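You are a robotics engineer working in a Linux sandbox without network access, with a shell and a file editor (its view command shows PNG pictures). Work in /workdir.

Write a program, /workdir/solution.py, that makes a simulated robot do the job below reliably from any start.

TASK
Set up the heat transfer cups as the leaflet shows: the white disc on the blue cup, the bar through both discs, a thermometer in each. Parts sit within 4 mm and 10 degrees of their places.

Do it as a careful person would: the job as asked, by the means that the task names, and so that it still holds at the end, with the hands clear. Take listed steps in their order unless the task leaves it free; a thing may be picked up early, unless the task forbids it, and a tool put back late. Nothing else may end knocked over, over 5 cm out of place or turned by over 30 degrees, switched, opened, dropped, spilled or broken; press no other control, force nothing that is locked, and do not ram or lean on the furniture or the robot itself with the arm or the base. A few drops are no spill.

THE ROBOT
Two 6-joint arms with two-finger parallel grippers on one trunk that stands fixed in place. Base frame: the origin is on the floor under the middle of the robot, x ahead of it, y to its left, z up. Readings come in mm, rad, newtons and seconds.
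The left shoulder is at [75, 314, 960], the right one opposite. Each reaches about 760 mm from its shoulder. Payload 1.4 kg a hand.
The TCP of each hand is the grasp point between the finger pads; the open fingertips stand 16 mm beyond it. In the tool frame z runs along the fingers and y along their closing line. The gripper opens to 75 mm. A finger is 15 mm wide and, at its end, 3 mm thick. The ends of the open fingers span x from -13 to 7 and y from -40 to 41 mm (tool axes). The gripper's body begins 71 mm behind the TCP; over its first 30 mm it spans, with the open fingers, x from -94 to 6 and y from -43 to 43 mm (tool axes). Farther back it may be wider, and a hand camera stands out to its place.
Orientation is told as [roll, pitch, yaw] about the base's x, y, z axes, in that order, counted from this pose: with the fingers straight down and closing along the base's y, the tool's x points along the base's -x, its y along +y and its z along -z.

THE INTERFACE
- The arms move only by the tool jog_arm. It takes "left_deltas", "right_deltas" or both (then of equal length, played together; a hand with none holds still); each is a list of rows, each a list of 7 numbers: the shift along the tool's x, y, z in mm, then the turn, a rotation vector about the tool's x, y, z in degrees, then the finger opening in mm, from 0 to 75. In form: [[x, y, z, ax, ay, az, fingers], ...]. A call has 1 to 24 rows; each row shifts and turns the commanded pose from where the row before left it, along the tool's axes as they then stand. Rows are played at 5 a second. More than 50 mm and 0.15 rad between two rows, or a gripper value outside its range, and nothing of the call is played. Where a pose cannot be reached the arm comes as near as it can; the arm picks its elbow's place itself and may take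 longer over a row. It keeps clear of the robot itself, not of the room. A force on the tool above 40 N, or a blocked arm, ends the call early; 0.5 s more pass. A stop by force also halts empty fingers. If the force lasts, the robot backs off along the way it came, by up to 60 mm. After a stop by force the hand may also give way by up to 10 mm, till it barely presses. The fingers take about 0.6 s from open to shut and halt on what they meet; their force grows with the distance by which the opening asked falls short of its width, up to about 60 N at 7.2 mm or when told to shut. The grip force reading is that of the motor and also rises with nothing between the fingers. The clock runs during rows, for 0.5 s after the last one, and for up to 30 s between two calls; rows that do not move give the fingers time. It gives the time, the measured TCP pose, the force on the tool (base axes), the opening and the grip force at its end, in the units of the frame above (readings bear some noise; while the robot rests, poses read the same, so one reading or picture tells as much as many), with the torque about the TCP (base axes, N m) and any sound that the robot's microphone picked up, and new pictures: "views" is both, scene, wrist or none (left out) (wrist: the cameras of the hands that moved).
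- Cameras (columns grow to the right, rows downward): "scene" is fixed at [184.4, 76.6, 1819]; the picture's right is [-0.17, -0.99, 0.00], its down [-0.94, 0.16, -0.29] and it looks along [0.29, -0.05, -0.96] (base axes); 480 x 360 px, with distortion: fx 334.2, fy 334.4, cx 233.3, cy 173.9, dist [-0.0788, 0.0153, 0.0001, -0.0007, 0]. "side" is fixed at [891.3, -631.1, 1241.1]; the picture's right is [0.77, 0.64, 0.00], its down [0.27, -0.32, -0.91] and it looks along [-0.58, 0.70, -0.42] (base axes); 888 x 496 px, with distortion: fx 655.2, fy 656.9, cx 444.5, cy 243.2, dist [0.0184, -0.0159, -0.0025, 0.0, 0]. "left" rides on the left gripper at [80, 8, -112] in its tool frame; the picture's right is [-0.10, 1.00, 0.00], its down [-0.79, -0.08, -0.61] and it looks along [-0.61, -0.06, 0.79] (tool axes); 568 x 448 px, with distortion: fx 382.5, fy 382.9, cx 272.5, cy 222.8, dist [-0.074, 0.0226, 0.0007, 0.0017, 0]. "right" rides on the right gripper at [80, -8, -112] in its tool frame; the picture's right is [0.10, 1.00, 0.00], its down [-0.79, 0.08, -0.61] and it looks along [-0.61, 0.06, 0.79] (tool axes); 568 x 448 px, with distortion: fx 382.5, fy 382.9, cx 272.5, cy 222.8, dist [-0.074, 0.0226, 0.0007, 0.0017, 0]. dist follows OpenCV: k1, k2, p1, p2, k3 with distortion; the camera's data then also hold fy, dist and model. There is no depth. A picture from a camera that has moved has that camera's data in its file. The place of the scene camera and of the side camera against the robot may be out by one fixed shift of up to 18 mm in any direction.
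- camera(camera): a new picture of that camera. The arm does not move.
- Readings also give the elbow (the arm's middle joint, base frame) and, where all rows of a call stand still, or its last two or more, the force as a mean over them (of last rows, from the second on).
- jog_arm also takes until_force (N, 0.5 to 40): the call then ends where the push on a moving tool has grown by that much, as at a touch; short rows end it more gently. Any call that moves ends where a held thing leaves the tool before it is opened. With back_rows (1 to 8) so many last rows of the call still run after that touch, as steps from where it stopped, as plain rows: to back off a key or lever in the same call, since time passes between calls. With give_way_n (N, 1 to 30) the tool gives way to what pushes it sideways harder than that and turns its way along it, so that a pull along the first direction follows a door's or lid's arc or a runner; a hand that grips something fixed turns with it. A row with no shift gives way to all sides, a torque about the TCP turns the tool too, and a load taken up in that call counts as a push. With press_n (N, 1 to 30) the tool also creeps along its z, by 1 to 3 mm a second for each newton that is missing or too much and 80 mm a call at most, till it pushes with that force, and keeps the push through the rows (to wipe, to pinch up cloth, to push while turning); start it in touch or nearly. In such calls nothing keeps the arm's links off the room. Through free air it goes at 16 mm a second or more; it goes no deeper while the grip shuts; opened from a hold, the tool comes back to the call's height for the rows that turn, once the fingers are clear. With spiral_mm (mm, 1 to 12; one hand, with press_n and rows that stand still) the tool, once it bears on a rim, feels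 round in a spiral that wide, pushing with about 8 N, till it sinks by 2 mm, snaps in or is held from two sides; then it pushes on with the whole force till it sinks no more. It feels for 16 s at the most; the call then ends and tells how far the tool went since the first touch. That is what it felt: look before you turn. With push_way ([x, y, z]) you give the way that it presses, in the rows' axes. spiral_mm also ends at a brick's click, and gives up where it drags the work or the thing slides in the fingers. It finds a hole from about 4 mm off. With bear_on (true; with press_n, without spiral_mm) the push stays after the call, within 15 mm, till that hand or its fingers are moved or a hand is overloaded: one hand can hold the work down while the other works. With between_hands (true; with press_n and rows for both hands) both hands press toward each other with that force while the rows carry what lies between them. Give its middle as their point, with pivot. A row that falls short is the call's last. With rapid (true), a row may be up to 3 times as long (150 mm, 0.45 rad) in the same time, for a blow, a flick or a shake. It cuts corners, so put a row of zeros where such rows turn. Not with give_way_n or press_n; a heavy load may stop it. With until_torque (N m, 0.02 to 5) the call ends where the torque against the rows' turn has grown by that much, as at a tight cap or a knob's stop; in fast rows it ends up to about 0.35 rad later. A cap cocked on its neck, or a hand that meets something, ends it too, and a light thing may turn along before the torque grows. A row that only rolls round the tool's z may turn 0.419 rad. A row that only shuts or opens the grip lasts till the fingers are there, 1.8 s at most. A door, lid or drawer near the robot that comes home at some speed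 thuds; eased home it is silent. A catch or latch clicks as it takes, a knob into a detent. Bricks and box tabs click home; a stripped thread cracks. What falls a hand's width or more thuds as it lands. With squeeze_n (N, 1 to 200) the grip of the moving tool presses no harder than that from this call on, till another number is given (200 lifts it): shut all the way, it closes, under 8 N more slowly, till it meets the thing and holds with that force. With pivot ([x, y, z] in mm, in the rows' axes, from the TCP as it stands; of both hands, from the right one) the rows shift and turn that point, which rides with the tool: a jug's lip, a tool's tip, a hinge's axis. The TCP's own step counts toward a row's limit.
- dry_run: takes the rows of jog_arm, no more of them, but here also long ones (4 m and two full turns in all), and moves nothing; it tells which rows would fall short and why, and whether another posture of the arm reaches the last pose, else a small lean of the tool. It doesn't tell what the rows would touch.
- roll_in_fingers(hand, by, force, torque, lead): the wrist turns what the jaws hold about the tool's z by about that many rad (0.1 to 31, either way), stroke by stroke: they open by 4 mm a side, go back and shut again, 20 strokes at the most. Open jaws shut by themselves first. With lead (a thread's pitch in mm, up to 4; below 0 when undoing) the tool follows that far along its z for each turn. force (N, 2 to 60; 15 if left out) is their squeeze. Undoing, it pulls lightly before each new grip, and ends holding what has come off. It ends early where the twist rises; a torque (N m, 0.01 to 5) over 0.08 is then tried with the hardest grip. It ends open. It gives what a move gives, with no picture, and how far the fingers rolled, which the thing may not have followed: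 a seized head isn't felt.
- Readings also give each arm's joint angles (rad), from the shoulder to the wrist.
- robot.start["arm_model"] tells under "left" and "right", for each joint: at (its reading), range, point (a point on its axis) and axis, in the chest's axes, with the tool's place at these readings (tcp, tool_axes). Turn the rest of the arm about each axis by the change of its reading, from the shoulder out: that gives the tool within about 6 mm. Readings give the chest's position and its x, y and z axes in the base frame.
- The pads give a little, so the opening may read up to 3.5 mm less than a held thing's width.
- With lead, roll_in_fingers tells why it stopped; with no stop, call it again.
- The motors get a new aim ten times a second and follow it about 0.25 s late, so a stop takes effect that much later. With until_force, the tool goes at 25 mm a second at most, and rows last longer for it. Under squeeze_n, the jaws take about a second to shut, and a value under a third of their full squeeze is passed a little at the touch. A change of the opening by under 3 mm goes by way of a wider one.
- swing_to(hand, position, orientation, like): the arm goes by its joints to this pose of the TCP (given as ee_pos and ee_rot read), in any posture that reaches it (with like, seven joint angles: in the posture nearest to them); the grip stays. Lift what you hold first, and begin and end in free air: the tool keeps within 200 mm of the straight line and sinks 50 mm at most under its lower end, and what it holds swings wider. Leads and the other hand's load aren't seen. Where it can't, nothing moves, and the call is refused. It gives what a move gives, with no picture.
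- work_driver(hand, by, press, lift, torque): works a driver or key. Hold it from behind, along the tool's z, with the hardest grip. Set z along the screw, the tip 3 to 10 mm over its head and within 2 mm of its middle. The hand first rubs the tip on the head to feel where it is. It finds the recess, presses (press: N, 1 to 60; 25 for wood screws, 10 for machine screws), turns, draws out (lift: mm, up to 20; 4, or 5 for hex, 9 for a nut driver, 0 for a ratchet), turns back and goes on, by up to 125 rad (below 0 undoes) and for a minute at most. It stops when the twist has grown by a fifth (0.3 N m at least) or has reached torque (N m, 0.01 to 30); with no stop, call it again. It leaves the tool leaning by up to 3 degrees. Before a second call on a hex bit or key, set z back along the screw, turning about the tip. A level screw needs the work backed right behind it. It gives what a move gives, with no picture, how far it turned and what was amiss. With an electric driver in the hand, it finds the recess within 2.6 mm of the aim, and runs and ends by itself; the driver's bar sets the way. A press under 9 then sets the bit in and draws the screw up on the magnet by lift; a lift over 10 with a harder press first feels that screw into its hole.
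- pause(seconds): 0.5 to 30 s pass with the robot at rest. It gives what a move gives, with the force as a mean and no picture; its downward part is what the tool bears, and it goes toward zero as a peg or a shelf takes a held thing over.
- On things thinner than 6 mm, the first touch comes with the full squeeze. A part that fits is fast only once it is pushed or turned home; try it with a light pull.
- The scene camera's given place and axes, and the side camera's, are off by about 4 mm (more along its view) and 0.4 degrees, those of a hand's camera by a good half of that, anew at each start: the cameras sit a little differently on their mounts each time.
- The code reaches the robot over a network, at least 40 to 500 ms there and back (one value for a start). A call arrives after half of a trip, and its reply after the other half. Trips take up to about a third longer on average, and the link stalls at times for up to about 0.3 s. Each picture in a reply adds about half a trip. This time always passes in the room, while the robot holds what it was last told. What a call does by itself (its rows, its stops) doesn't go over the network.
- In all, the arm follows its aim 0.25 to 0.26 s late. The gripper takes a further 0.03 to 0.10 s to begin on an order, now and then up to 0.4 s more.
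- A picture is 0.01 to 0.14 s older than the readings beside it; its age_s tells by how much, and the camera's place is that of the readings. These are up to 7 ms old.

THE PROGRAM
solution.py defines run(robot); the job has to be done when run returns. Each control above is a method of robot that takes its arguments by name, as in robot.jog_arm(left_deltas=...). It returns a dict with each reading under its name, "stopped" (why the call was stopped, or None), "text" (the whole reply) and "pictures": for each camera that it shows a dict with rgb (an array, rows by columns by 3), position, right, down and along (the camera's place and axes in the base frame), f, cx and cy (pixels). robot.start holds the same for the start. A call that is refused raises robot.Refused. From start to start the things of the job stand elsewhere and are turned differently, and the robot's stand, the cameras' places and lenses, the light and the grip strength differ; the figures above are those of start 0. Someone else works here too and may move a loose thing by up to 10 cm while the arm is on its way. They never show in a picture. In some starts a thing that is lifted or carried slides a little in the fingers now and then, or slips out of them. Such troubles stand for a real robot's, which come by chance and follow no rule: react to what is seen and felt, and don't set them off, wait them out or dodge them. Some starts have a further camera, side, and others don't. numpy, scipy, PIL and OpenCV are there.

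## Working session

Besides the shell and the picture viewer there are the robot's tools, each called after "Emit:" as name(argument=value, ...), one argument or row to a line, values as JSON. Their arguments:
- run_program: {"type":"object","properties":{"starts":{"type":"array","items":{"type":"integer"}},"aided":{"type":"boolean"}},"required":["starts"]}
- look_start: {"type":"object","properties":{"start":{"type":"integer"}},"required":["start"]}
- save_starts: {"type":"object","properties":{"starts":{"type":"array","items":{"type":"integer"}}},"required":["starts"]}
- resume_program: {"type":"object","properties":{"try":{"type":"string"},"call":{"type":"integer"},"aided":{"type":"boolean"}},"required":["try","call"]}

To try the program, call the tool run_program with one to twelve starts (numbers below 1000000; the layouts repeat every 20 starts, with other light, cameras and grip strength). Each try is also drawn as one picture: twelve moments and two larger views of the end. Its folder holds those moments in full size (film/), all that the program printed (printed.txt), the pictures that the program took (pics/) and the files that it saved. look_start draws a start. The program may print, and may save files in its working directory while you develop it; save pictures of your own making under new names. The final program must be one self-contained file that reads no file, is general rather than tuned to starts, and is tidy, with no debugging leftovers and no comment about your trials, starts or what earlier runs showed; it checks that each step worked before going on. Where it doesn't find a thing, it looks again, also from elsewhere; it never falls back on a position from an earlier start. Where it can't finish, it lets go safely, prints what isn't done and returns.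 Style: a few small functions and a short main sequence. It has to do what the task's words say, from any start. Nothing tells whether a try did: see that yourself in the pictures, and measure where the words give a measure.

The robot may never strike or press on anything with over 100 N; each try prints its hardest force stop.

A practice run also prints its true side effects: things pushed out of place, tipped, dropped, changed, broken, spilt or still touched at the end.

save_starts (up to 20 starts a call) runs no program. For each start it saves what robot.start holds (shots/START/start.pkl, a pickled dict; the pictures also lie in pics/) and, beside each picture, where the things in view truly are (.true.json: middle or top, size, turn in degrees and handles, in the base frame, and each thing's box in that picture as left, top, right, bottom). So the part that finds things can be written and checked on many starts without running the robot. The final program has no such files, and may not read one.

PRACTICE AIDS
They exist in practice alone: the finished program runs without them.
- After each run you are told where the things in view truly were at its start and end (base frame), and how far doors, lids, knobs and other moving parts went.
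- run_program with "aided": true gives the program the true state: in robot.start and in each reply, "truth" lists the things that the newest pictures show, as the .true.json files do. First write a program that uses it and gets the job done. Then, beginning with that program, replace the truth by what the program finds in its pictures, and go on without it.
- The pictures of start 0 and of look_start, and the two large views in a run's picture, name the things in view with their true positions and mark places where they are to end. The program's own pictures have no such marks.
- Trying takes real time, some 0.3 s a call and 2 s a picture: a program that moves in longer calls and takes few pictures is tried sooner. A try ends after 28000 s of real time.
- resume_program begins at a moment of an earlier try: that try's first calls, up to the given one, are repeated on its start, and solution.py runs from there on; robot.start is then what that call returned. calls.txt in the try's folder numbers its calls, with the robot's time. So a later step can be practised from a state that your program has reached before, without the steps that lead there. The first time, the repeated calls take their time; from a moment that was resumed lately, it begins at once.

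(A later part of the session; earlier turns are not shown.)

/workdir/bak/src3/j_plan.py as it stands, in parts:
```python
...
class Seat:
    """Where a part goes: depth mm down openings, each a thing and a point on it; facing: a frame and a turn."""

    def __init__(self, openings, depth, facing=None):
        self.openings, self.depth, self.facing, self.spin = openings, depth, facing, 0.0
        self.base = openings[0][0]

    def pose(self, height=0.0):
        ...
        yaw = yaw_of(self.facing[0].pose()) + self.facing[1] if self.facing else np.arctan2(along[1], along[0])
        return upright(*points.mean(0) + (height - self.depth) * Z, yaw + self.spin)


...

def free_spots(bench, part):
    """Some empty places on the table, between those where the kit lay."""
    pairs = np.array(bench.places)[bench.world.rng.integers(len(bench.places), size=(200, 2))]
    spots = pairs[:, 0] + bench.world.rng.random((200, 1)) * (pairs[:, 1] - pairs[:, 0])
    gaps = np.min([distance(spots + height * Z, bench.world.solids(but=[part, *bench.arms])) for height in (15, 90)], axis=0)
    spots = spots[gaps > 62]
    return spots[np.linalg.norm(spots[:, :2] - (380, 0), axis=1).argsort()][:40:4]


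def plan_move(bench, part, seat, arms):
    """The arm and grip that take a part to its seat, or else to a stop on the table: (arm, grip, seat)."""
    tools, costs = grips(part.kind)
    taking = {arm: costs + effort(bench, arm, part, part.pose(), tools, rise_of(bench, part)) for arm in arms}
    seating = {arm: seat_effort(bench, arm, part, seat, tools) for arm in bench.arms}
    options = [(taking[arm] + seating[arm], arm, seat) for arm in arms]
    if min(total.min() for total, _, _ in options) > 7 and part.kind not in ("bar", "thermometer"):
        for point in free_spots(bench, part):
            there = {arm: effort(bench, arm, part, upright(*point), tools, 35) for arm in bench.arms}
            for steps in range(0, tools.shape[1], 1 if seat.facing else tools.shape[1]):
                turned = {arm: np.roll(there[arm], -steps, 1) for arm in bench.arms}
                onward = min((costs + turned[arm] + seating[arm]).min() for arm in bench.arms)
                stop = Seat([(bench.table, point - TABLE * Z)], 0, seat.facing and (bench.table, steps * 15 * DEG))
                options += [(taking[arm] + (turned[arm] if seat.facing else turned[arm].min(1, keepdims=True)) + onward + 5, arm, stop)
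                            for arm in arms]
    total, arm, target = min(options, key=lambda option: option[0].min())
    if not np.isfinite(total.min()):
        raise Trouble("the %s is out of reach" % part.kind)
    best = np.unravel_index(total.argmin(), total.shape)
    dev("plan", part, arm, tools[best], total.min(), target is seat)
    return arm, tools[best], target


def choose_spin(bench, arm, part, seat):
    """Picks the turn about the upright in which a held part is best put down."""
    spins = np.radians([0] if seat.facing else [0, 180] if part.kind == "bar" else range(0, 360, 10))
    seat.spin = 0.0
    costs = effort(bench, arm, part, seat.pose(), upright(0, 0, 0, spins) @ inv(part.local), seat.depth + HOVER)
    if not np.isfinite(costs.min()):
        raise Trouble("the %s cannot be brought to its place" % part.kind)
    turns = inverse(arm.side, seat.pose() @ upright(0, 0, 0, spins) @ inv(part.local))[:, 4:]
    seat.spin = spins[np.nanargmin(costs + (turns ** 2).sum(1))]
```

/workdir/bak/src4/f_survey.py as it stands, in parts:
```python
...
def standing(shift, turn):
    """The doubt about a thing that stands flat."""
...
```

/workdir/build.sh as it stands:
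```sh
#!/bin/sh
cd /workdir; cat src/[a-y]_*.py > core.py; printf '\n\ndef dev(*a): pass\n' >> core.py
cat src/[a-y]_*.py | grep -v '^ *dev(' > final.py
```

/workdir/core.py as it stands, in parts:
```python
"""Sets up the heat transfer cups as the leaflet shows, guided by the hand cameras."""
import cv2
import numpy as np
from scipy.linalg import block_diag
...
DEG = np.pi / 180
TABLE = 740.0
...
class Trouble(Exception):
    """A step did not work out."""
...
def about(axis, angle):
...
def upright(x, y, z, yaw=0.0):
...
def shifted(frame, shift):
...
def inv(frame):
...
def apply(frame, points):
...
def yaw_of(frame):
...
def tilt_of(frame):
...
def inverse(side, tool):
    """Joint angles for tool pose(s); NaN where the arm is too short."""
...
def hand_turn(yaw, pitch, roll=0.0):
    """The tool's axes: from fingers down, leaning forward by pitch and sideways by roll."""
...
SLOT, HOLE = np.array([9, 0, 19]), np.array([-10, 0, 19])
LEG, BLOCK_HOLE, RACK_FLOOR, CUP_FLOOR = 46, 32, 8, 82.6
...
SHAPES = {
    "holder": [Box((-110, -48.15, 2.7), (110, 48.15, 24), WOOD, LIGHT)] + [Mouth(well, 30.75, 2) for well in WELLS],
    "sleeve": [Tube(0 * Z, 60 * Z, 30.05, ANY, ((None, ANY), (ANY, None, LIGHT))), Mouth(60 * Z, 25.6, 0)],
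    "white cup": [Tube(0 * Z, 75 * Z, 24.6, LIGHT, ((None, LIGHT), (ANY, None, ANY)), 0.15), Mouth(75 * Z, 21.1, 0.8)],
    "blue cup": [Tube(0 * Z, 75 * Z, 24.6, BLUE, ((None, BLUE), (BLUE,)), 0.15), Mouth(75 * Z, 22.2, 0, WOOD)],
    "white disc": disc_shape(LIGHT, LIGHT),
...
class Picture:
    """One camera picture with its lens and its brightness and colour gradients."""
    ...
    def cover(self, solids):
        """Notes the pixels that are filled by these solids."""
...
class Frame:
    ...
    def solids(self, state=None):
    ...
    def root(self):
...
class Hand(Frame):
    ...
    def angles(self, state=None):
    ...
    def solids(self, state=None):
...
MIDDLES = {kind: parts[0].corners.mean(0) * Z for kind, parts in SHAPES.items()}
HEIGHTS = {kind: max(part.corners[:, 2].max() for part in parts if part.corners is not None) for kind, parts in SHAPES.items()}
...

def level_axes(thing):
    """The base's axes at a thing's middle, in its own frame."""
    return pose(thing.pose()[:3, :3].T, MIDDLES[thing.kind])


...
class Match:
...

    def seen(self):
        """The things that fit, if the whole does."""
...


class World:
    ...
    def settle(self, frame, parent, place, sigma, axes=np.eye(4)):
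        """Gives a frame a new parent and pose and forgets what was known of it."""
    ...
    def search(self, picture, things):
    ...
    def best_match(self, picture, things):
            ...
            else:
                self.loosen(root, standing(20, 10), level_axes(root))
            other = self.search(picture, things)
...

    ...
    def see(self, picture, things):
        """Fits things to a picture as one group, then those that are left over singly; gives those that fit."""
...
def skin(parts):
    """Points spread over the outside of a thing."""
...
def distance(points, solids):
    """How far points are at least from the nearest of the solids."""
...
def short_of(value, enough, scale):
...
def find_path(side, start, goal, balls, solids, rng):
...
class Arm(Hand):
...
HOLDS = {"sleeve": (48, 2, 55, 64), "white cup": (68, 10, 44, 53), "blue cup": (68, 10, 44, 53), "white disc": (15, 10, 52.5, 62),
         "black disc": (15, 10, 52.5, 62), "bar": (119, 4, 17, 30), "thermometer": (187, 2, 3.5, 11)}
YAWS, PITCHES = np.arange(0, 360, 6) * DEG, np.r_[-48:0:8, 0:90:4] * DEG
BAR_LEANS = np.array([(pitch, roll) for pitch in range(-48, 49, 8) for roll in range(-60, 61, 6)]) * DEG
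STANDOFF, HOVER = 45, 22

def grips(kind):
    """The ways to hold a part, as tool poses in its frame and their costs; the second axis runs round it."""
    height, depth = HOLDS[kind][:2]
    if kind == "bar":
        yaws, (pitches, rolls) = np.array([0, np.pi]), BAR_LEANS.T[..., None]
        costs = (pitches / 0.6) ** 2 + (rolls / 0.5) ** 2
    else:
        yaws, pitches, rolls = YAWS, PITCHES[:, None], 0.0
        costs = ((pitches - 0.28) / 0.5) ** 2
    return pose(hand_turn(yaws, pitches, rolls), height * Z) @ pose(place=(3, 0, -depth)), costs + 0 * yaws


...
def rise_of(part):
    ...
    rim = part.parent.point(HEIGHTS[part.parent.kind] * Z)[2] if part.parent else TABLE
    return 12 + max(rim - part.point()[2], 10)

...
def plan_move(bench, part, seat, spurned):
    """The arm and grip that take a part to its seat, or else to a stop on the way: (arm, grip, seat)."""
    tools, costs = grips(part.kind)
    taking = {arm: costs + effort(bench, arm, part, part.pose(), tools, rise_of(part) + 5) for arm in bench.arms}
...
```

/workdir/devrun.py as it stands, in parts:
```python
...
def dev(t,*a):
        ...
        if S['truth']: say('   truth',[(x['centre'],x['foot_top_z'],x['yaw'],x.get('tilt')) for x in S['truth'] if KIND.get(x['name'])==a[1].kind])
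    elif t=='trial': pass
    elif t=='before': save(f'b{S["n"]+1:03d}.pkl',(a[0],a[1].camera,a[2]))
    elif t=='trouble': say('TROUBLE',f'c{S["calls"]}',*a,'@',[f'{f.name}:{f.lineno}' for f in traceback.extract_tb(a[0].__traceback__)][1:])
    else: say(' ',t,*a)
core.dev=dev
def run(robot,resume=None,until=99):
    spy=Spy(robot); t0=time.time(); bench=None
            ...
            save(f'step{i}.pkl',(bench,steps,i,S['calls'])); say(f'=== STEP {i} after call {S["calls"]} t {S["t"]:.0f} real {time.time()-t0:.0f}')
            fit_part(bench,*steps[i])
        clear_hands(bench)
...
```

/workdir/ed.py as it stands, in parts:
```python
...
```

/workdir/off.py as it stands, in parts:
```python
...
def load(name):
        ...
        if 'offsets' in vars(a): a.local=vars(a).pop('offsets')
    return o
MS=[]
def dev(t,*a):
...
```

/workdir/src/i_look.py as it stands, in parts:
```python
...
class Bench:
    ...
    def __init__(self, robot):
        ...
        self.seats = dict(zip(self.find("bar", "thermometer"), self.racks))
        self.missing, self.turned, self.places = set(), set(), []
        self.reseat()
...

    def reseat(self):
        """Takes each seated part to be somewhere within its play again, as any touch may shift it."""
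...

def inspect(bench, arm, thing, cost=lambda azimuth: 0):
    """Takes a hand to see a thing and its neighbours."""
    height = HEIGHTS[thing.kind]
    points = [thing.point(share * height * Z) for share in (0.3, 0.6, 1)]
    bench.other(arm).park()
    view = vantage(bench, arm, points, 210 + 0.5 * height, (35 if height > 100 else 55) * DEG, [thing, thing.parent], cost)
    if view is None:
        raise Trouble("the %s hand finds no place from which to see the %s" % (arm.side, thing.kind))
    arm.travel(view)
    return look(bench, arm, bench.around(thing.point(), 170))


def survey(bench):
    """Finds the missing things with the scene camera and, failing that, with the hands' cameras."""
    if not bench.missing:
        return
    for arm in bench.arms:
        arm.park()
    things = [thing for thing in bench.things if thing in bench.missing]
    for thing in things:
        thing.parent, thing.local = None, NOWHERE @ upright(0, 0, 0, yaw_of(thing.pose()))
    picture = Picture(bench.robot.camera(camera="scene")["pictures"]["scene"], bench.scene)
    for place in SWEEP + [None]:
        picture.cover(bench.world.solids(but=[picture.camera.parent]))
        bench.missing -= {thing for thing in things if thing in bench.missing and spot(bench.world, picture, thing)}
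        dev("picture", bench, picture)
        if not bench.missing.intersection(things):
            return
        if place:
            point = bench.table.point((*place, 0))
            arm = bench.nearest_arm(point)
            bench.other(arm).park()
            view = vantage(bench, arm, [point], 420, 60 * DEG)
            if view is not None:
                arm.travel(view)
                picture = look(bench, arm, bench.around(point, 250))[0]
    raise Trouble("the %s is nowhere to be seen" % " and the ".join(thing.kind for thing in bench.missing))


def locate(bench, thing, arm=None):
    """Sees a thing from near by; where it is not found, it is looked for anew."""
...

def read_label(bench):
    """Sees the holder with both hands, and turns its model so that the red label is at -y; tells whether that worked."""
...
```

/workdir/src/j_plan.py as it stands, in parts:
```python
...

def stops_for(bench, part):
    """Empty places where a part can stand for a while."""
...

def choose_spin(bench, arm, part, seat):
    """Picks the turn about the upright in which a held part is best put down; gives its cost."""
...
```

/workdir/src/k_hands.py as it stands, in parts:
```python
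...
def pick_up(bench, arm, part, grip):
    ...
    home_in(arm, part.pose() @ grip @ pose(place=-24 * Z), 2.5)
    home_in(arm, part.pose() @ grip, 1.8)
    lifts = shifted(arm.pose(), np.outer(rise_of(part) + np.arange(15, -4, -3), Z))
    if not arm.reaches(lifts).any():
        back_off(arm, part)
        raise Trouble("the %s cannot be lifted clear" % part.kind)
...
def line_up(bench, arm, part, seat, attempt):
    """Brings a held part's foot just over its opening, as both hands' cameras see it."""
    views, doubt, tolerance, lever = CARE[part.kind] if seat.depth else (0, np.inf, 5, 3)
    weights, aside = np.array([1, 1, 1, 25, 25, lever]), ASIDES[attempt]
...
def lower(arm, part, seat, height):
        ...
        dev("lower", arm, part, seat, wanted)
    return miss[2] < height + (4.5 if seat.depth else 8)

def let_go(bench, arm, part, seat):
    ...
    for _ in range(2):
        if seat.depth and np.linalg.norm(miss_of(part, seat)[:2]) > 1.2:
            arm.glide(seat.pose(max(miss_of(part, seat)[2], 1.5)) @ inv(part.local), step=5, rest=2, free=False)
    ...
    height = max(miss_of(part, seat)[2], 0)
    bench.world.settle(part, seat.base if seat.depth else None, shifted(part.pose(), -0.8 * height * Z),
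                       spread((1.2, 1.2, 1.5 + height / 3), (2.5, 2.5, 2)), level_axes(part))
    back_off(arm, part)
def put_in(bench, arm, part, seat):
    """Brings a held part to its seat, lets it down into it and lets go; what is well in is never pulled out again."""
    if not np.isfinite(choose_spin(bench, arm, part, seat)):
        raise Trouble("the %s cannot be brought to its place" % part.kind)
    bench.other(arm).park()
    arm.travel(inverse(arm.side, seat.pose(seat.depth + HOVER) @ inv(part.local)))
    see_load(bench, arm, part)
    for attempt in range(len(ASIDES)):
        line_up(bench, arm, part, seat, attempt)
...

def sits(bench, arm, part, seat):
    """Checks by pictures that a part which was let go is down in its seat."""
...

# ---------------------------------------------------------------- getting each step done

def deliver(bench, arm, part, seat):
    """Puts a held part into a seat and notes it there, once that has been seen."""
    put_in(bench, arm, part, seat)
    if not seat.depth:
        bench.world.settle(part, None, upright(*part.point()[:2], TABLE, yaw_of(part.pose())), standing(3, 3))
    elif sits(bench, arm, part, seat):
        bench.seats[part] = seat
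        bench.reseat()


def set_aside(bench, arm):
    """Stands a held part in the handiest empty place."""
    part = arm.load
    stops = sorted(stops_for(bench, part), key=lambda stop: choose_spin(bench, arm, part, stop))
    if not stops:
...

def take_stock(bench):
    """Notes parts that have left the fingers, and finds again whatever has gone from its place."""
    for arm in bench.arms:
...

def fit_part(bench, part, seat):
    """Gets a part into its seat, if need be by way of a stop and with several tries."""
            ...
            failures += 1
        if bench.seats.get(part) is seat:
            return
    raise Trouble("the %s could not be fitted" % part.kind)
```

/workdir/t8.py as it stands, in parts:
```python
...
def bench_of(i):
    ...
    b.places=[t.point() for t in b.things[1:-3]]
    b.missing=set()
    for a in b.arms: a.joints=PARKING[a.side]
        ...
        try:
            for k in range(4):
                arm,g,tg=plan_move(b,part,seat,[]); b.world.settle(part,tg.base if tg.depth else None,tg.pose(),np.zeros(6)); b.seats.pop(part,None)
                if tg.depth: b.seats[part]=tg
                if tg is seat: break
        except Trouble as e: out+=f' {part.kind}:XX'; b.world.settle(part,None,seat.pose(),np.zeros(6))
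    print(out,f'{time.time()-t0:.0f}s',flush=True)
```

View /workdir/v/a.png

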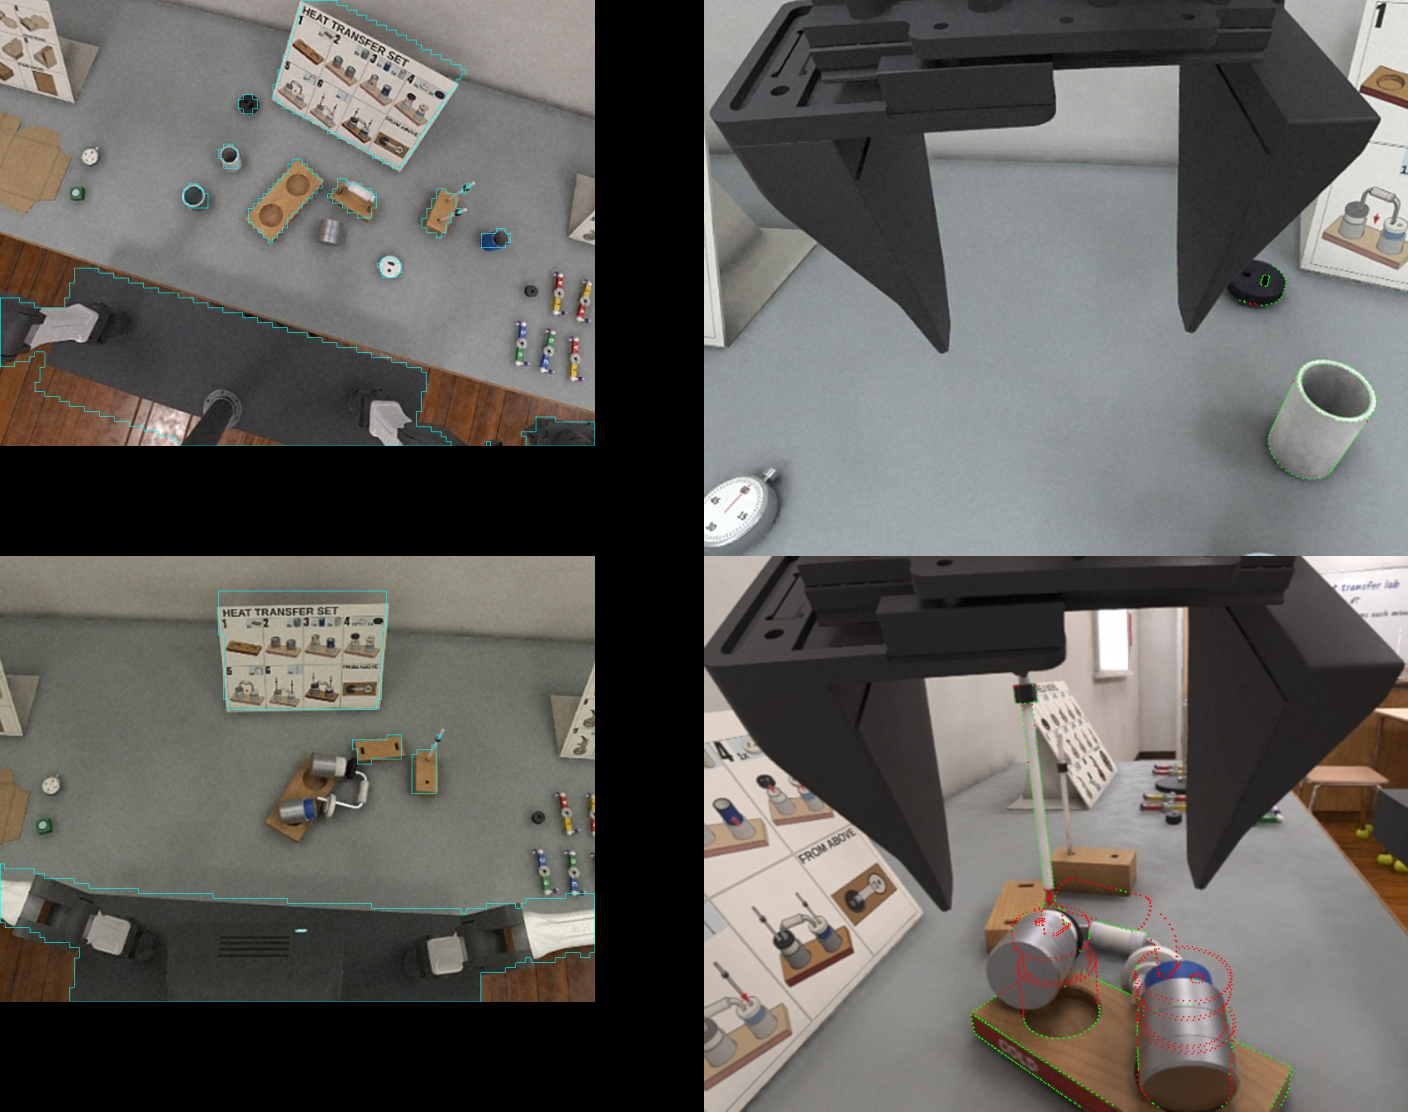

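```bash
cd /workdir && export OMP_NUM_THREADS=1 OPENBLAS_NUM_THREADS=1; cp -r src bak/src5; cat > /tmp/e4.py <<'EOF'
from ed import sub
sub('e','''def level_axes(thing):
    """The base's axes at a thing's middle, in its own frame."""
    return pose(thing.pose()[:3, :3].T, MIDDLES[thing.kind])
''','''def level_axes(kind, place):
    """The base's axes at the middle of a thing with this pose, in its own frame."""
    return pose(place[:3, :3].T, MIDDLES[kind])
''')
sub('e','level_axes(root))','level_axes(root.kind, root.pose()))')
sub('k','level_axes(part))','level_axes(part.kind, part.pose()))')
sub('e','''    def seen(self):''','''    def evidence(self):
        """Like worth, but it also counts how many edges are explained."""
        return self.scores.sum() - 0.35 * self.counts.sum() - 0.5 * self.surprise

    def seen(self):''')
open('src/f_survey.py','a').write('''

# How a part lies on the table: its turn, and the height of its middle.
LYING = {"sleeve": (about(Y, 90 * DEG), 30.05), "white cup": (about(Y, 90 * DEG), 24.6), "blue cup": (about(Y, 90 * DEG), 24.6),
         "bar": (about(Y, 87.4 * DEG) @ about(Z, 90 * DEG), 10.2), "thermometer": (about(Y, 88.9 * DEG), 5.4)}


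def postures(kind, x, y):
    """The poses in which a fallen part may have come to rest at a place."""
    turn, height = LYING[kind]
    lying = upright(x, y, TABLE + height, np.arange(0, 360, 15) * DEG) @ pose(turn) @ pose(place=-MIDDLES[kind])
    return list(lying) + [upright(x, y, TABLE)] * (HEIGHTS[kind] < 100)


def odd_places(picture, near):
    """The places near a point at which something unknown seems to lie on the table."""
    odd = np.float32(Plan(picture).tone_map("table", 15)[120:-120, 120:-120] < 0.2)
    away = np.hypot(AREA[0][:, None] - near[0], AREA[1] - near[1])
    odd, places = np.minimum(cv2.GaussianBlur(odd, (0, 0), 20 / CELL), 0.3) ** 0.5 * np.exp(-away / 130), []
    for _ in range(4):
        x, y = np.unravel_index(odd.argmax(), odd.shape)
        places.append((AREA[0][x], AREA[1][y]))
        odd[max(x - 30, 0):x + 31, max(y - 30, 0):y + 31] = 0
    return places


def seek(world, picture, part, places, reach):
    """Fits a part to a picture by its edges alone, starting from each of these poses; tells whether it is there."""
    trials = []
    for place in places:
        world.settle(part, None, place, standing(reach, 7), level_axes(part.kind, place))
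        match = world.search(picture, [part])
        trials.append((match.evidence(), part.pose(match.state)))
    evidence, place = max(trials, key=lambda trial: trial[0])
    dev("seek", part, trials)
    world.settle(part, None, place, standing(5, 3), level_axes(part.kind, place))
    if evidence > 15 and world.see(picture, [part]):
        return True
    part.local = NOWHERE
    return False
''')
s=open('src/i_look.py').read()
a=s.index('def inspect('); b=s.index('def read_label(')
s=s[:a]+'''def inspect(bench, arm, thing, cost=lambda azimuth: 0):
    """Takes a hand to see a thing and its neighbours."""
    height = HEIGHTS[thing.kind]
    points = [thing.point(share * height * Z) for share in (0.3, 0.6, 1)]
    bench.other(arm).park()
    view = vantage(bench, arm, points, 210 + 0.5 * height, (35 if points[2][2] > TABLE + 100 else 55) * DEG, [thing, thing.parent], cost)
    if view is None:
        raise Trouble("the %s hand finds no place from which to see the %s" % (arm.side, thing.kind))
    arm.travel(view)
    return look(bench, arm, bench.around(thing.point(), 170))


def overview(bench):
    """A picture of the scene camera with the arms out of the way."""
    for arm in bench.arms:
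        arm.park()
    picture = Picture(bench.robot.camera(camera="scene")["pictures"]["scene"], bench.scene)
    picture.cover(bench.world.solids())
    return picture


def sweep(bench, places, span):
    """Yields those of the places on the table that a hand can see from above, each with its picture."""
    for place in places:
        point = bench.table.point((*place, 0))
        arm = bench.nearest_arm(point)
        bench.other(arm).park()
        view = vantage(bench, arm, [point], span, 60 * DEG)
        if view is not None:
            arm.travel(view)
            picture = look(bench, arm, bench.around(point, 250))[0]
            picture.cover(bench.world.solids(but=[arm]))
            yield place, picture


def find_standing(bench, things):
    """Finds things with the scene camera and, failing that, with the hands' cameras."""
    for _, picture in chain([(None, overview(bench))], sweep(bench, SWEEP, 420)):
        bench.missing -= {thing for thing in things if thing in bench.missing and spot(bench.world, picture, thing)}
        dev("picture", bench, picture)
        if not bench.missing.intersection(things):
            return


def find_fallen(bench, part, near):
    """Finds a part that has fallen near a point; a cup or sleeve that lies is also seen end on, to tell its mouth."""
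    for place, picture in sweep(bench, odd_places(overview(bench), near) + SWEEP, 330):
        found = seek(bench.world, picture, part, postures(part.kind, *place), 40)
        dev("picture", bench, picture)
        if found and part.kind not in PLAY and is_lying(part):
            axis, middle = part.pose()[:3, 2], pose(place=MIDDLES[part.kind])
            picture = inspect(bench, picture.camera.parent, part, lambda azimuth: 25 * np.sin(azimuth - np.arctan2(axis[1], axis[0])) ** 2)[0]
            found = seek(bench.world, picture, part, [part.pose(), part.pose() @ middle @ pose(about(Y, np.pi)) @ inv(middle)], 8)
            dev("picture", bench, picture)
        if found:
            return bench.missing.discard(part)


def survey(bench):
    """Finds the missing things."""
    places = {thing: thing.point() for thing in bench.things if thing in bench.missing}
    for thing in places:
        thing.parent, thing.local = None, NOWHERE @ upright(0, 0, 0, yaw_of(thing.pose()))
    if set(places) - bench.fallen:
        find_standing(bench, [thing for thing in places if thing not in bench.fallen])
    for thing, place in places.items():
        if thing in bench.missing and thing.kind in LYING:
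            bench.fallen.add(thing)
            find_fallen(bench, thing, place)
        if thing in bench.missing:
            raise Trouble("the %s is nowhere to be seen" % thing.kind)


def locate(bench, thing, arm=None):
    """Sees a thing from near by; where it is not found, it is looked for anew."""
    tried = []
    for _ in range(5):
        bench.reseat()
        hand = arm or bench.nearest_arm(thing.point())
        picture, seen = inspect(bench, hand, thing, unlike(tried))
        if thing in seen and not bench.missing:
            return picture
        tried.append(bearing(hand, thing.point()))
        if len(tried) % 2 == 0 and thing.root() not in seen:
            bench.missing.add(thing.root())
        if len(tried) == 4 and thing not in seen and thing.kind in HOLDS:
            bench.lose(thing)
        survey(bench)
    raise Trouble("the %s is not recognised" % thing.kind)


'''+s[b:]
open('src/i_look.py','w').write(s)
sub('a','import cv2\n','from itertools import chain\n\nimport cv2\n')
sub('i','self.missing, self.turned, self.places = set(), set(), []','self.missing, self.fallen, self.turned, self.places = set(), set(), set(), []')
sub('i','''    def reseat(self):''','''    def lose(self, part):
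        """Notes that a part has fallen; it may no longer be upright."""
        self.world.settle(part, None, part.pose(), np.zeros(6))
        self.seats.pop(part, None)
        self.missing.add(part)
        self.fallen.update([part] if part.kind in LYING else [])

    def reseat(self):''')
sub('f','''def postures(''','''def is_lying(part):
    return tilt_of(part.pose()) > 45 * DEG


def postures(''')
# grips
sub('j','"bar": (119, 4, 17, 30)','"bar": (119, 4, 15, 30)')
sub('j','np.r_[-48:0:8, 0:90:4]','np.r_[-88:0:8, 0:90:4]')
sub('j','range(-60, 61, 6)','range(-90, 91, 6)')
sub('j','''def grips(kind):
    """The ways to hold a part, as tool poses in its frame and their costs; the second axis runs round it."""
    height, depth = HOLDS[kind][:2]
    if kind == "bar":
        yaws, (pitches, rolls) = np.array([0, np.pi]), BAR_LEANS.T[..., None]
        costs = (pitches / 0.6) ** 2 + (rolls / 0.5) ** 2
    else:
        yaws, pitches, rolls = YAWS, PITCHES[:, None], 0.0
        costs = ((pitches - 0.28) / 0.5) ** 2
    return pose(hand_turn(yaws, pitches, rolls), height * Z) @ pose(place=(3, 0, -depth)), costs + 0 * yaws
''','''def grips(part):
    """The ways to hold a part, as tool poses in its frame and their costs; the second axis runs round it."""
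    height, depth = HOLDS[part.kind][:2]
    if part.kind == "bar":
        yaws, (pitches, rolls) = np.array([0, np.pi]), BAR_LEANS.T[..., None]
        costs = (pitches / 0.6) ** 2 + (rolls / 0.5) ** 2 + short_of(-np.abs(rolls), -1.05, 0.1) * (not is_lying(part))
    else:
        yaws, pitches, rolls = YAWS, PITCHES[:, None], 0.0
        costs = ((pitches - 0.28) / 0.5) ** 2
    tools = pose(hand_turn(yaws, pitches, rolls), height * Z) @ pose(place=(3, 0, -depth))
    if not is_lying(part):
        return tools, costs + 0 * yaws
    placed = part.pose() @ tools
    tips = apply(placed, patch((-13, 7), (-open_width(part.kind) / 2, open_width(part.kind) / 2), 16))[..., 2].min(-1)
    back = np.maximum(TABLE + 0.5 - tips, 0) / np.maximum(-placed[..., 2, 2], 0.1)
    return tools @ pose(place=-back[..., None] * Z), np.where(depth + back < 15, costs / 4 + short_of(-back, -8, 1.5), np.inf)
''')
sub('j','tools, costs = grips(part.kind)','tools, costs = grips(part)')
sub('j','''    return 12 + max(rim - part.point()[2], 10)''','''    return 12 + max(rim - part.point()[2], 50 if is_lying(part) else 10)''')
s=open('src/k_hands.py').read()
a=s.index('def take_stock('); b=s.index('def fit_part(')
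s=s[:a]+'''def take_stock(bench, target):
    """Notes a part that has left the fingers, and finds again whatever has gone from its place."""
    for arm in bench.arms:
        if arm.load:
            arm.play(rest=1)
        if arm.load and not holds(arm, arm.load):
            part = arm.load
            beneath = [seat for seat in bench.racks + [target] if seat.depth and np.linalg.norm(miss_of(part, seat)[:2]) < 8]
            if beneath:
                let_go(bench, arm, part, beneath[0])
                note_seat(bench, arm, part, beneath[0])
            if part not in bench.seats:
                bench.lose(part)
                arm.load = None
                arm.fingers(75)
    survey(bench)


'''+s[b:]
open('src/k_hands.py','w').write(s)
sub('k','''def deliver(bench, arm, part, seat):
    """Puts a held part into a seat and notes it there, once that has been seen."""
    put_in(bench, arm, part, seat)
    if not seat.depth:
        bench.world.settle(part, None, upright(*part.point()[:2], TABLE, yaw_of(part.pose())), standing(3, 3))
    elif sits(bench, arm, part, seat):
        bench.seats[part] = seat
        bench.reseat()
''','''def note_seat(bench, arm, part, seat):
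    """Notes a part that was let go as being in its seat, once that has been seen."""
    if not seat.depth:
        bench.world.settle(part, None, upright(*part.point()[:2], TABLE, yaw_of(part.pose())), standing(3, 3))
    elif sits(bench, arm, part, seat):
        bench.seats[part] = seat
        bench.reseat()


def deliver(bench, arm, part, seat):
    put_in(bench, arm, part, seat)
    note_seat(bench, arm, part, seat)
''')
sub('k','''            take_stock(bench)
            if part.parent not in bench.arms:''','''            take_stock(bench, target)
            if bench.seats.get(part) is seat:
                return
            if part.parent not in bench.arms:''')
sub('k','''        if bench.seats.get(part) is seat:
            return
    raise Trouble("the %s could not be fitted"''','''    raise Trouble("the %s could not be fitted"''')
sub('k','''    home_in(arm, part.pose() @ grip, 1.8)
''','''    home_in(arm, part.pose() @ grip, 1.8)
    if is_lying(part) and part.kind == "thermometer":
        arm.sink(np.eye(4), 4, False)
''')
s=open('devrun.py').read()
s=s.replace("    elif t=='trial': pass","""    elif t=='trial': pass
    elif t=='seek':
        tr=sorted(a[1],key=lambda x:-x[0]); say('  seek',a[0].kind,*[f'{e:.0f} {apply(p,MIDDLES[a[0].kind][None])[0][:2]} az {np.degrees(np.arctan2(p[1,2],p[0,2])):.0f} tilt {tilt_of(p)/DEG:.0f};' for e,p in tr[:1]+[x for x in tr if x[1][:3,2]@tr[0][1][:3,2]<.9][:2]])
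        if S['truth']: say('   truth',[(x['centre'],x['yaw'],x.get('tilt')) for x in S['truth'] if KIND.get(x['name'])==a[0].kind])""")
s=s.replace("def run(robot,resume=None,until=99):","""DROPS=set()
_travel=Arm.travel
def travel(self,goal):
    if self.load and S.get('step') in DROPS:
        DROPS.discard(S['step']); rng=np.random.default_rng(S['calls'])
        path=find_path(self.side,self.angles(),goal,self.balls(),self.world.solids(but=[self,self.load]),self.world.rng); k=min(int(rng.integers(2,8)),len(path)-4)
        self.follow(path[:k],rest=0); self.grip=75.; say('DROP',self.load.kind,self.load.point(),'after call',S['calls']); self.follow(path[k:k+3],rest=0); self.fingers(75)
        raise Trouble('test drop')
    _travel(self,goal)
Arm.travel=travel
def run(robot,resume=None,until=99,drops=(),order=None):
    DROPS.update(drops)""")
s=s.replace("            fit_part(bench,*steps[i])","            S['step']=i; fit_part(bench,*steps[i])")
open('devrun.py','w').write(s)
s=open('off.py').read()
s=s.replace("    return o\n","    vars(b).setdefault('fallen',set())\n    return o\n"); open('off.py','w').write(s)
EOF
PYTHONPATH=. python /tmp/e4.py; ./build.sh; cat > t18.py <<'EOF'
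# offline feasibility for lying parts
from t8 import *
rng=np.random.default_rng(1)
res={}
for i in map(int,sys.argv[1:]):
    b=bench_of(i); steps=steps_of(b)
    for n,(part,seat) in enumerate(steps):
        if n in (0,2,6,7):
          for rep in range(4):
            old=part.parent,part.local; oldseat=b.seats.pop(part,None)
            for _ in range(100):
                p=part.point()+rng.uniform(0,.7)*(seat.pose()[:3,3]-part.point())+rng.normal(size=3)*40
                pl=postures(part.kind,*p[:2])[rng.integers(24)]
                if distance(apply(pl,skin(SHAPES[part.kind])),b.world.solids(but=[part])).min()>3: break
            b.world.settle(part,None,pl,np.zeros(6)); out=''
            def dev(t,*a):
                global out
                if t=='plan': z=(part.pose()@a[2])[:3,2]; out+=f' {a[1].side[0]} lean{np.degrees(np.arccos(-z[2])):.0f} c{a[3]:.0f}'+('' if a[4] else 'R')
            core.dev=dev
            try: plan_move(b,part,seat,[])
            except Trouble: out='XX'
            az=np.degrees(np.arctan2(pl[1,2],pl[0,2]))
            res.setdefault(part.kind[-3:],[]).append(f'{az:.0f}:{out}')
            part.parent,part.local=old
            if oldseat: b.seats[part]=oldseat
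        b.world.settle(part,seat.base,seat.pose(),np.zeros(6)); b.seats[part]=seat
for k,v in res.items(): print(k,sum('XX' in x for x in v),'/',len(v),' | '.join(v))
EOF
sed -i 's/^    b.missing=set()/    b.missing=set(); b.reseat()/' t8.py; time python t18.py 0 1 2 3 4 5
```

```text
Traceback (most recent call last):
  File "/workdir/t18.py", line 13, in <module>
    pl=postures(part.kind,*p[:2])[rng.integers(24)]
       ~~~~~~~~^^^^^^^^^^^^^^^^^^
  File "/workdir/core.py", line 891, in postures
    return list(lying) + [upright(x, y, TABLE)] * (HEIGHTS[kind] < 100)
                         ~~~~~~~~~~~~~~~~~~~~~~~^~~~~~~~~~~~~~~~~~~~~~~
TypeError: can't multiply sequence by non-int of type 'numpy.bool'

real	0m1.358s
user	0m1.140s
sys	0m0.128s
```

```bash
cd /workdir && export OMP_NUM_THREADS=1 OPENBLAS_NUM_THREADS=1; python - <<'EOF'
from ed import sub
sub('f','return list(lying) + [upright(x, y, TABLE)] * (HEIGHTS[kind] < 100)','return [*lying, upright(x, y, TABLE)]')
EOF
./build.sh; time python t18.py 0 1 2 3 4 5
```

```text
eve 5 / 24 105: l lean42 c1 | 150: r lean31 c1 | -90: r lean51 c3 | 165: r lean32 c1 | 45: l lean30 c1 | -60: r lean25 c3 | 0: l lean25 c19R | -60: r lean25 c2 | -75: l lean36 c6 | 30:XX | 45: l lean30 c31R | 150: l lean38 c1 | 120: l lean50 c1 | 30:XX | 180: r lean42 c2 | -30:XX | 105: l lean42 c0 | 0:XX | 30: l lean23 c27 | 105: l lean40 c1 | -165: l lean34 c5 | -60: l lean25 c4 | -165:XX | 15: l lean18 c43
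cup 5 / 24 150: l lean43 c2 | -60: r lean25 c6 | 15:XX | 105: l lean31 c3 | -150: l lean26 c1 | -150: l lean42 c0 | -90: r lean40 c4 | 180: l lean43 c2 | -60:XX | -30:XX | 30:XX | 135: r lean31 c8R | -105: l lean22 c4 | -150: l lean25 c3 | -90:XX | 165: r lean51 c1 | 90: l lean42 c0 | -30: l lean25 c2 | -30: l lean22 c2 | 15: l lean25 c3 | 165: l lean31 c4 | 165: l lean27 c9 | -135: r lean45 c3 | 90: l lean27 c1
bar 10 / 24 120: l lean12 c19 | -90: r lean32 c8 | -105: r lean32 c8 | -45: r lean49 c27 | -75:XX | -75: r lean41 c20 | 30:XX | -90: r lean33 c9 | -165:XX | 90:XX | 75:XX | -15:XX | 75:XX | -75:XX | 60: l lean41 c32 | 45: l lean32 c18R | 90:XX | 165: r lean32 c8 | -30: r lean41 c13 | -165: r lean32 c8 | -15:XX | 45: l lean41 c13R | 120: l lean17 c25 | -165: r lean24 c9
ter 11 / 24 -75: r lean14 c17 | 135: r lean15 c28 | -15:XX | -75:XX | 165: l lean18 c30 | 30:XX | -105: r lean21 c11 | 0:XX | -135: r lean17 c18R | 45:XX | 60:XX | 15:XX | -60: r lean17 c9 | -135: r lean25 c12 | 45:XX | -105: r lean9 c36R | 30:XX | 75: r lean12 c32 | -105: r lean17 c9 | 120: r lean17 c9 | 30:XX | -150: l lean17 c10 | -30:XX | -120: r lean17 c18R
real	0m22.905s
user	0m22.828s
sys	0m0.279s
```

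```bash
cd /workdir && export OMP_NUM_THREADS=1 OPENBLAS_NUM_THREADS=1; cat > /tmp/e5.py <<'EOF'
from ed import sub
sub('i','''    def __init__(self, openings, depth, facing=None):
        self.openings, self.depth, self.facing, self.spin = openings, depth, facing, 0.0
''','''    def __init__(self, openings, depth, facing=None, posture=np.eye(4)):
        self.openings, self.depth, self.facing, self.posture, self.spin = openings, depth, facing, posture, 0.0
''')
sub('i','(height - self.depth) * Z, yaw + self.spin)','(height - self.depth) * Z, yaw + self.spin) @ self.posture')
s=open('src/j_plan.py').read()
a=s.index('def stops_for('); b=s.index('def choose_spin(')
s=s[:a]+'''def free_spots(bench, part):
    """Empty spots on the table, within the area that the kit took up; the handiest come first."""
    pairs = np.array(bench.places)[bench.world.rng.integers(len(bench.places), size=(300, 2))]
    spots = pairs[:, 0] + bench.world.rng.random((300, 1)) * (pairs[:, 1] - pairs[:, 0])
    gaps = np.min([distance(spots + height * Z, bench.world.solids(but=[part, *bench.arms])) for height in (15, 90)], axis=0)
    return sorted(spots[gaps > 62, :2], key=lambda point: np.linalg.norm(point - (380, 0)))[:60:6]


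def standing_stops(bench, part):
    """Empty places where a part can stand for a while."""
    if part.kind not in PLAY:
        return [Seat([(bench.table, (*place, 0))], 0) for place in free_spots(bench, part)]
    holes = [Seat([(disc, HOLE)], CUP_FLOOR) for disc in bench.seats if "disc" in disc.kind]
    stops = bench.racks[:1] if part.kind == "bar" else bench.racks[1:] + holes
    return [stop for stop in stops if all(thing.kind != part.kind for thing in bench.around(stop.pose()[:3, 3], 12) if thing in bench.seats)]


def lying_stops(bench, part):
    """Places where a lying part can be laid down again, pointing another way."""
    middle, solids = part.point(MIDDLES[part.kind])[:2], bench.world.solids(but=[part, *bench.arms])
    stops = [Seat([(bench.table, (*place, 0))], 0, (bench.table, yaw), shifted(part.pose(), (*-middle, -TABLE)))
             for place in [middle] + free_spots(bench, part)[::2] for yaw in np.arange(0, 360, 45) * DEG]
    return [stop for stop in stops if distance(apply(stop.pose(), skin(SHAPES[part.kind])), solids).min() > 15]


def plan_move(bench, part, seat, spurned):
    """The arm and grip that take a part to its seat, or else to a stop on the way: (arm, grip, seat)."""
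    def efforts(place):
        return np.array([seat_effort(bench, arm, part, place, tools) for arm in bench.arms])

    def spun(cost):
        return cost if seat.facing else cost.min(2, keepdims=True)

    def least():
        return min(options, key=lambda option: option[0].min())

    tools, costs = grips(part)
    taking = costs + [effort(bench, arm, part, part.pose(), tools, rise_of(part) + 5) for arm in bench.arms]
    for arm, approach in spurned:
        taking[bench.arms.index(arm)] += 6 * np.maximum((part.pose() @ tools)[..., :3, 2] @ approach, 0) ** 30
    seating = spun(efforts(seat))
    options, onward = [(taking + seating, seat, 0)], seating
    for stop in standing_stops(bench, part) if least()[0].min() > 6 else ():
        there = efforts(stop)
        for steps in range(0, len(YAWS), 2) if seat.facing else [0]:
            turned = np.roll(there, -steps, 2)
            rest = spun(turned) + 5 + (0 if is_lying(part) else (costs + turned + seating).min())
            options.append((taking + rest, stop, steps))
            onward = np.minimum(onward, rest)
    for stop in lying_stops(bench, part) if is_lying(part) and least()[0].min() > 20 else ():
        there = efforts(stop)
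        options.append((taking + there + 10 + (costs + there + onward).min(), stop, 0))
    total, target, steps = least()
    if not np.isfinite(total.min()):
        raise Trouble("the %s is out of reach" % part.kind)
    if seat.facing and target is not seat:
        target.facing = bench.table, YAWS[steps]
    hand, *grip = np.unravel_index(total.argmin(), total.shape)
    dev("plan", part, bench.arms[hand], tools[tuple(grip)], total.min(), target is seat)
    return bench.arms[hand], tools[tuple(grip)], target


'''+s[b:]
open('src/j_plan.py','w').write(s)
sub('k','sorted(stops_for(bench, part)','sorted(standing_stops(bench, part)')
sub('k','CARE[part.kind] if seat.depth else (0, np.inf, 5, 3)','CARE[part.kind]')
sub('k','height + (4.5 if seat.depth else 8)','height + 4.5')
sub('k','if seat.depth and np.linalg.norm(miss_of(part, seat)[:2]) > 1.2:','if np.linalg.norm(miss_of(part, seat)[:2]) > 1.2:')
sub('k','part, seat.base if seat.depth else None, shifted','part, seat.base, shifted')
sub('k','''    """Brings a held part to its seat, lets it down into it and lets go; what is well in is never pulled out again."""
    if not np.isfinite(choose_spin(bench, arm, part, seat)):
        raise Trouble("the %s cannot be brought to its place" % part.kind)
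    bench.other(arm).park()
    arm.travel(inverse(arm.side, seat.pose(seat.depth + HOVER) @ inv(part.local)))
    see_load(bench, arm, part)
''','''    """Lets a part that is held over its seat down into it and lets go; what is well in is never pulled out again."""
''')
s=open('src/k_hands.py').read()
a=s.index('def note_seat('); b=s.index('def set_aside(')
s=s[:a]+'''def put_down(bench, arm, part, place):
    """Lowers a held part onto the table in this pose and lets go."""
    arm.glide(shifted(place, 8 * Z) @ inv(part.local), step=5)
    arm.glide(shifted(place, -2 * Z) @ inv(part.local), step=3, free=False)
    arm.relax()
    bench.world.settle(part, None, place, standing(4, 4), level_axes(part.kind, place))
    back_off(arm, part)


def deliver(bench, arm, part, seat):
    """Carries a held part to a seat or stop and leaves it there."""
    if not np.isfinite(choose_spin(bench, arm, part, seat)):
        raise Trouble("the %s cannot be brought to its place" % part.kind)
    bench.other(arm).park()
    arm.travel(inverse(arm.side, seat.pose(seat.depth + HOVER) @ inv(part.local)))
    see_load(bench, arm, part)
    if seat.depth:
        put_in(bench, arm, part, seat)
        check_seat(bench, arm, part, seat)
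    else:
        put_down(bench, arm, part, seat.pose())


'''+s[b:]
a=s.index('def sits('); b=s.index('# ---------------------------------------------------------------- getting each')
s=s[:a]+'''def check_seat(bench, arm, part, seat):
    """Notes a part that was let go as seated, once pictures show that it is all the way down."""
    seen, tried = [glance(bench, part)], []
    dev("placed", bench, part, seat)
    while not (any(seen) and in_place(part, seat)):
        if len(tried) == 2:
            return
        tried.append(bearing(arm, part.point()))
        seen.append(part in inspect(bench, arm, part, unlike(tried))[1])
        dev("placed", bench, part, seat)
    bench.seats[part] = seat
    bench.reseat()


'''+s[b:]
s=s.replace('note_seat(','check_seat(')
open('src/k_hands.py','w').write(s)
EOF
PYTHONPATH=. python /tmp/e5.py; ./build.sh; python - <<'EOF'
s=open('t18.py').read()
s=s.replace("""            try: plan_move(b,part,seat,[])
            except Trouble: out='XX'""","""            try:
                for k in range(4):
                    arm,g,tg=plan_move(b,part,seat,[])
                    if tg is seat: break
                    b.world.settle(part,tg.base if tg.depth else None,tg.pose(),np.zeros(6))
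                    if tg.depth: b.seats[part]=tg
                    out+='L'*bool(is_lying(part))
                else: out+='XX'
            except Trouble: out+='XX'
            b.seats.pop(part,None)""").replace("f' {a[1].side[0]} lean{","f' {a[1].side[0]}{")
open('t18.py','w').write(s)
EOF
time python t18.py 0 1 2 3 4 5; python t8.py 0 1 7 8 10
```

```text
eve 2 / 24 105: l42 c1 | 150: r31 c1 | -90: r51 c3 | 165: r32 c1 | 45: l30 c1 | -60: r25 c3 | 0: l25 c19R l20 c0 | -60: r25 c2 | -75: l36 c6 | 30: l13 c12RL l42 c0 | 45: l21 c15RL l42 c0 | 150: l38 c1 | 120: l50 c1 | 30: l2 c14RL l22 c1 | 180: r42 c2 | -30: l6 c25RL l26 c1 | 105: l42 c0 | 0:XX | 30: l12 c12RL l32 c1 | 105: l40 c1 | -165: l34 c5 | -60: l25 c4 | -165:XX | 15: l18 c34RL r42 c2
cup 5 / 24 150: l43 c2 | -60: r25 c6 | 15:XX | 105: l31 c3 | -150: l26 c1 | -150: l42 c0 | -90: r40 c4 | 180: l43 c2 | -60:XX | -30:XX | 30:XX | 135: r31 c7R l28 c0 | -105: l22 c4 | -150: l25 c3 | -90:XX | 165: r51 c1 | 90: l42 c0 | -30: l25 c2 | -30: l22 c2 | 15: l25 c3 | 165: l31 c4 | 165: l27 c9 | -135: r45 c3 | 90: l27 c1
bar 8 / 24 120: l12 c19 | -90: r32 c8 | -105: r32 c8 | -45: r48 c26RL r32 c8 | -75:XX | -75: r41 c20 | 30:XX | -90: r33 c9 | -165:XX | 90:XX | 75:XX | -15:XX | 75:XX | -75: r32 c51RL r32 c8 | 60: l41 c32 | 45: l32 c17R r20 c1 | 90: r8 c47RL r32 c12 | 165: r32 c8 | -30: r41 c13 | -165: r32 c8 | -15:XX | 45: l41 c13R r34 c1 | 120: l17 c25 | -165: r24 c9
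ter 11 / 24 -75: r14 c17 | 135: r15 c28 | -15:XX | -75:XX | 165: l18 c30 | 30:XX | -105: r21 c11 | 0:XX | -135: r17 c16R l64 c3 | 45:XX | 60:XX | 15:XX | -60: r17 c9 | -135: r25 c12 | 45:XX | -105: r9 c34R r36 c0 | 30:XX | 75: r12 c32 | -105: r17 c9 | 120: r17 c9 | 30:XX | -150: l17 c10 | -30:XX | -120: r17 c16R r52 c2
0 sle:l20/0 sle:l16/0 blc:r40/1 whc:l20/0 whi:r16/5R whi:l24/0 bli:l16/0 bab:r52/3 tht:r68/3 tht:r88/7 2s
1 sle:l20/0 sle:l16/0 blc:l24/0 whc:l16/0 whi:r48/8R whi:l24/0 bli:l16/2 bab:l55/4 tht:r56/2 tht:r64/3 2s
7 sle:l28/0 sle:l16/0 whc:l32/0 blc:r16/0 bli:r20/5R bli:r16/0 whi:r44/46 bab:r20/0 tht:r36/1 tht:r32/0 2s
8 sle:l16/0 sle:l8/1 whc:l16/0 blc:r20/5R blc:l16/0 bli:l16/0 whi:r20/5R whi:l16/0 bab:l34/2 tht:r80/11R tht:l28/0 tht:r80/5 3s
10 sle:r24/0 sle:l16/0 blc:r28/0 whc:l16/0 whi:r28/1 bli:l48/7R bli:l16/0 bab:r40/2 tht:r48/1 tht:r36/1 2s
real	0m48.298s
user	0m48.235s
sys	0m0.277s
```

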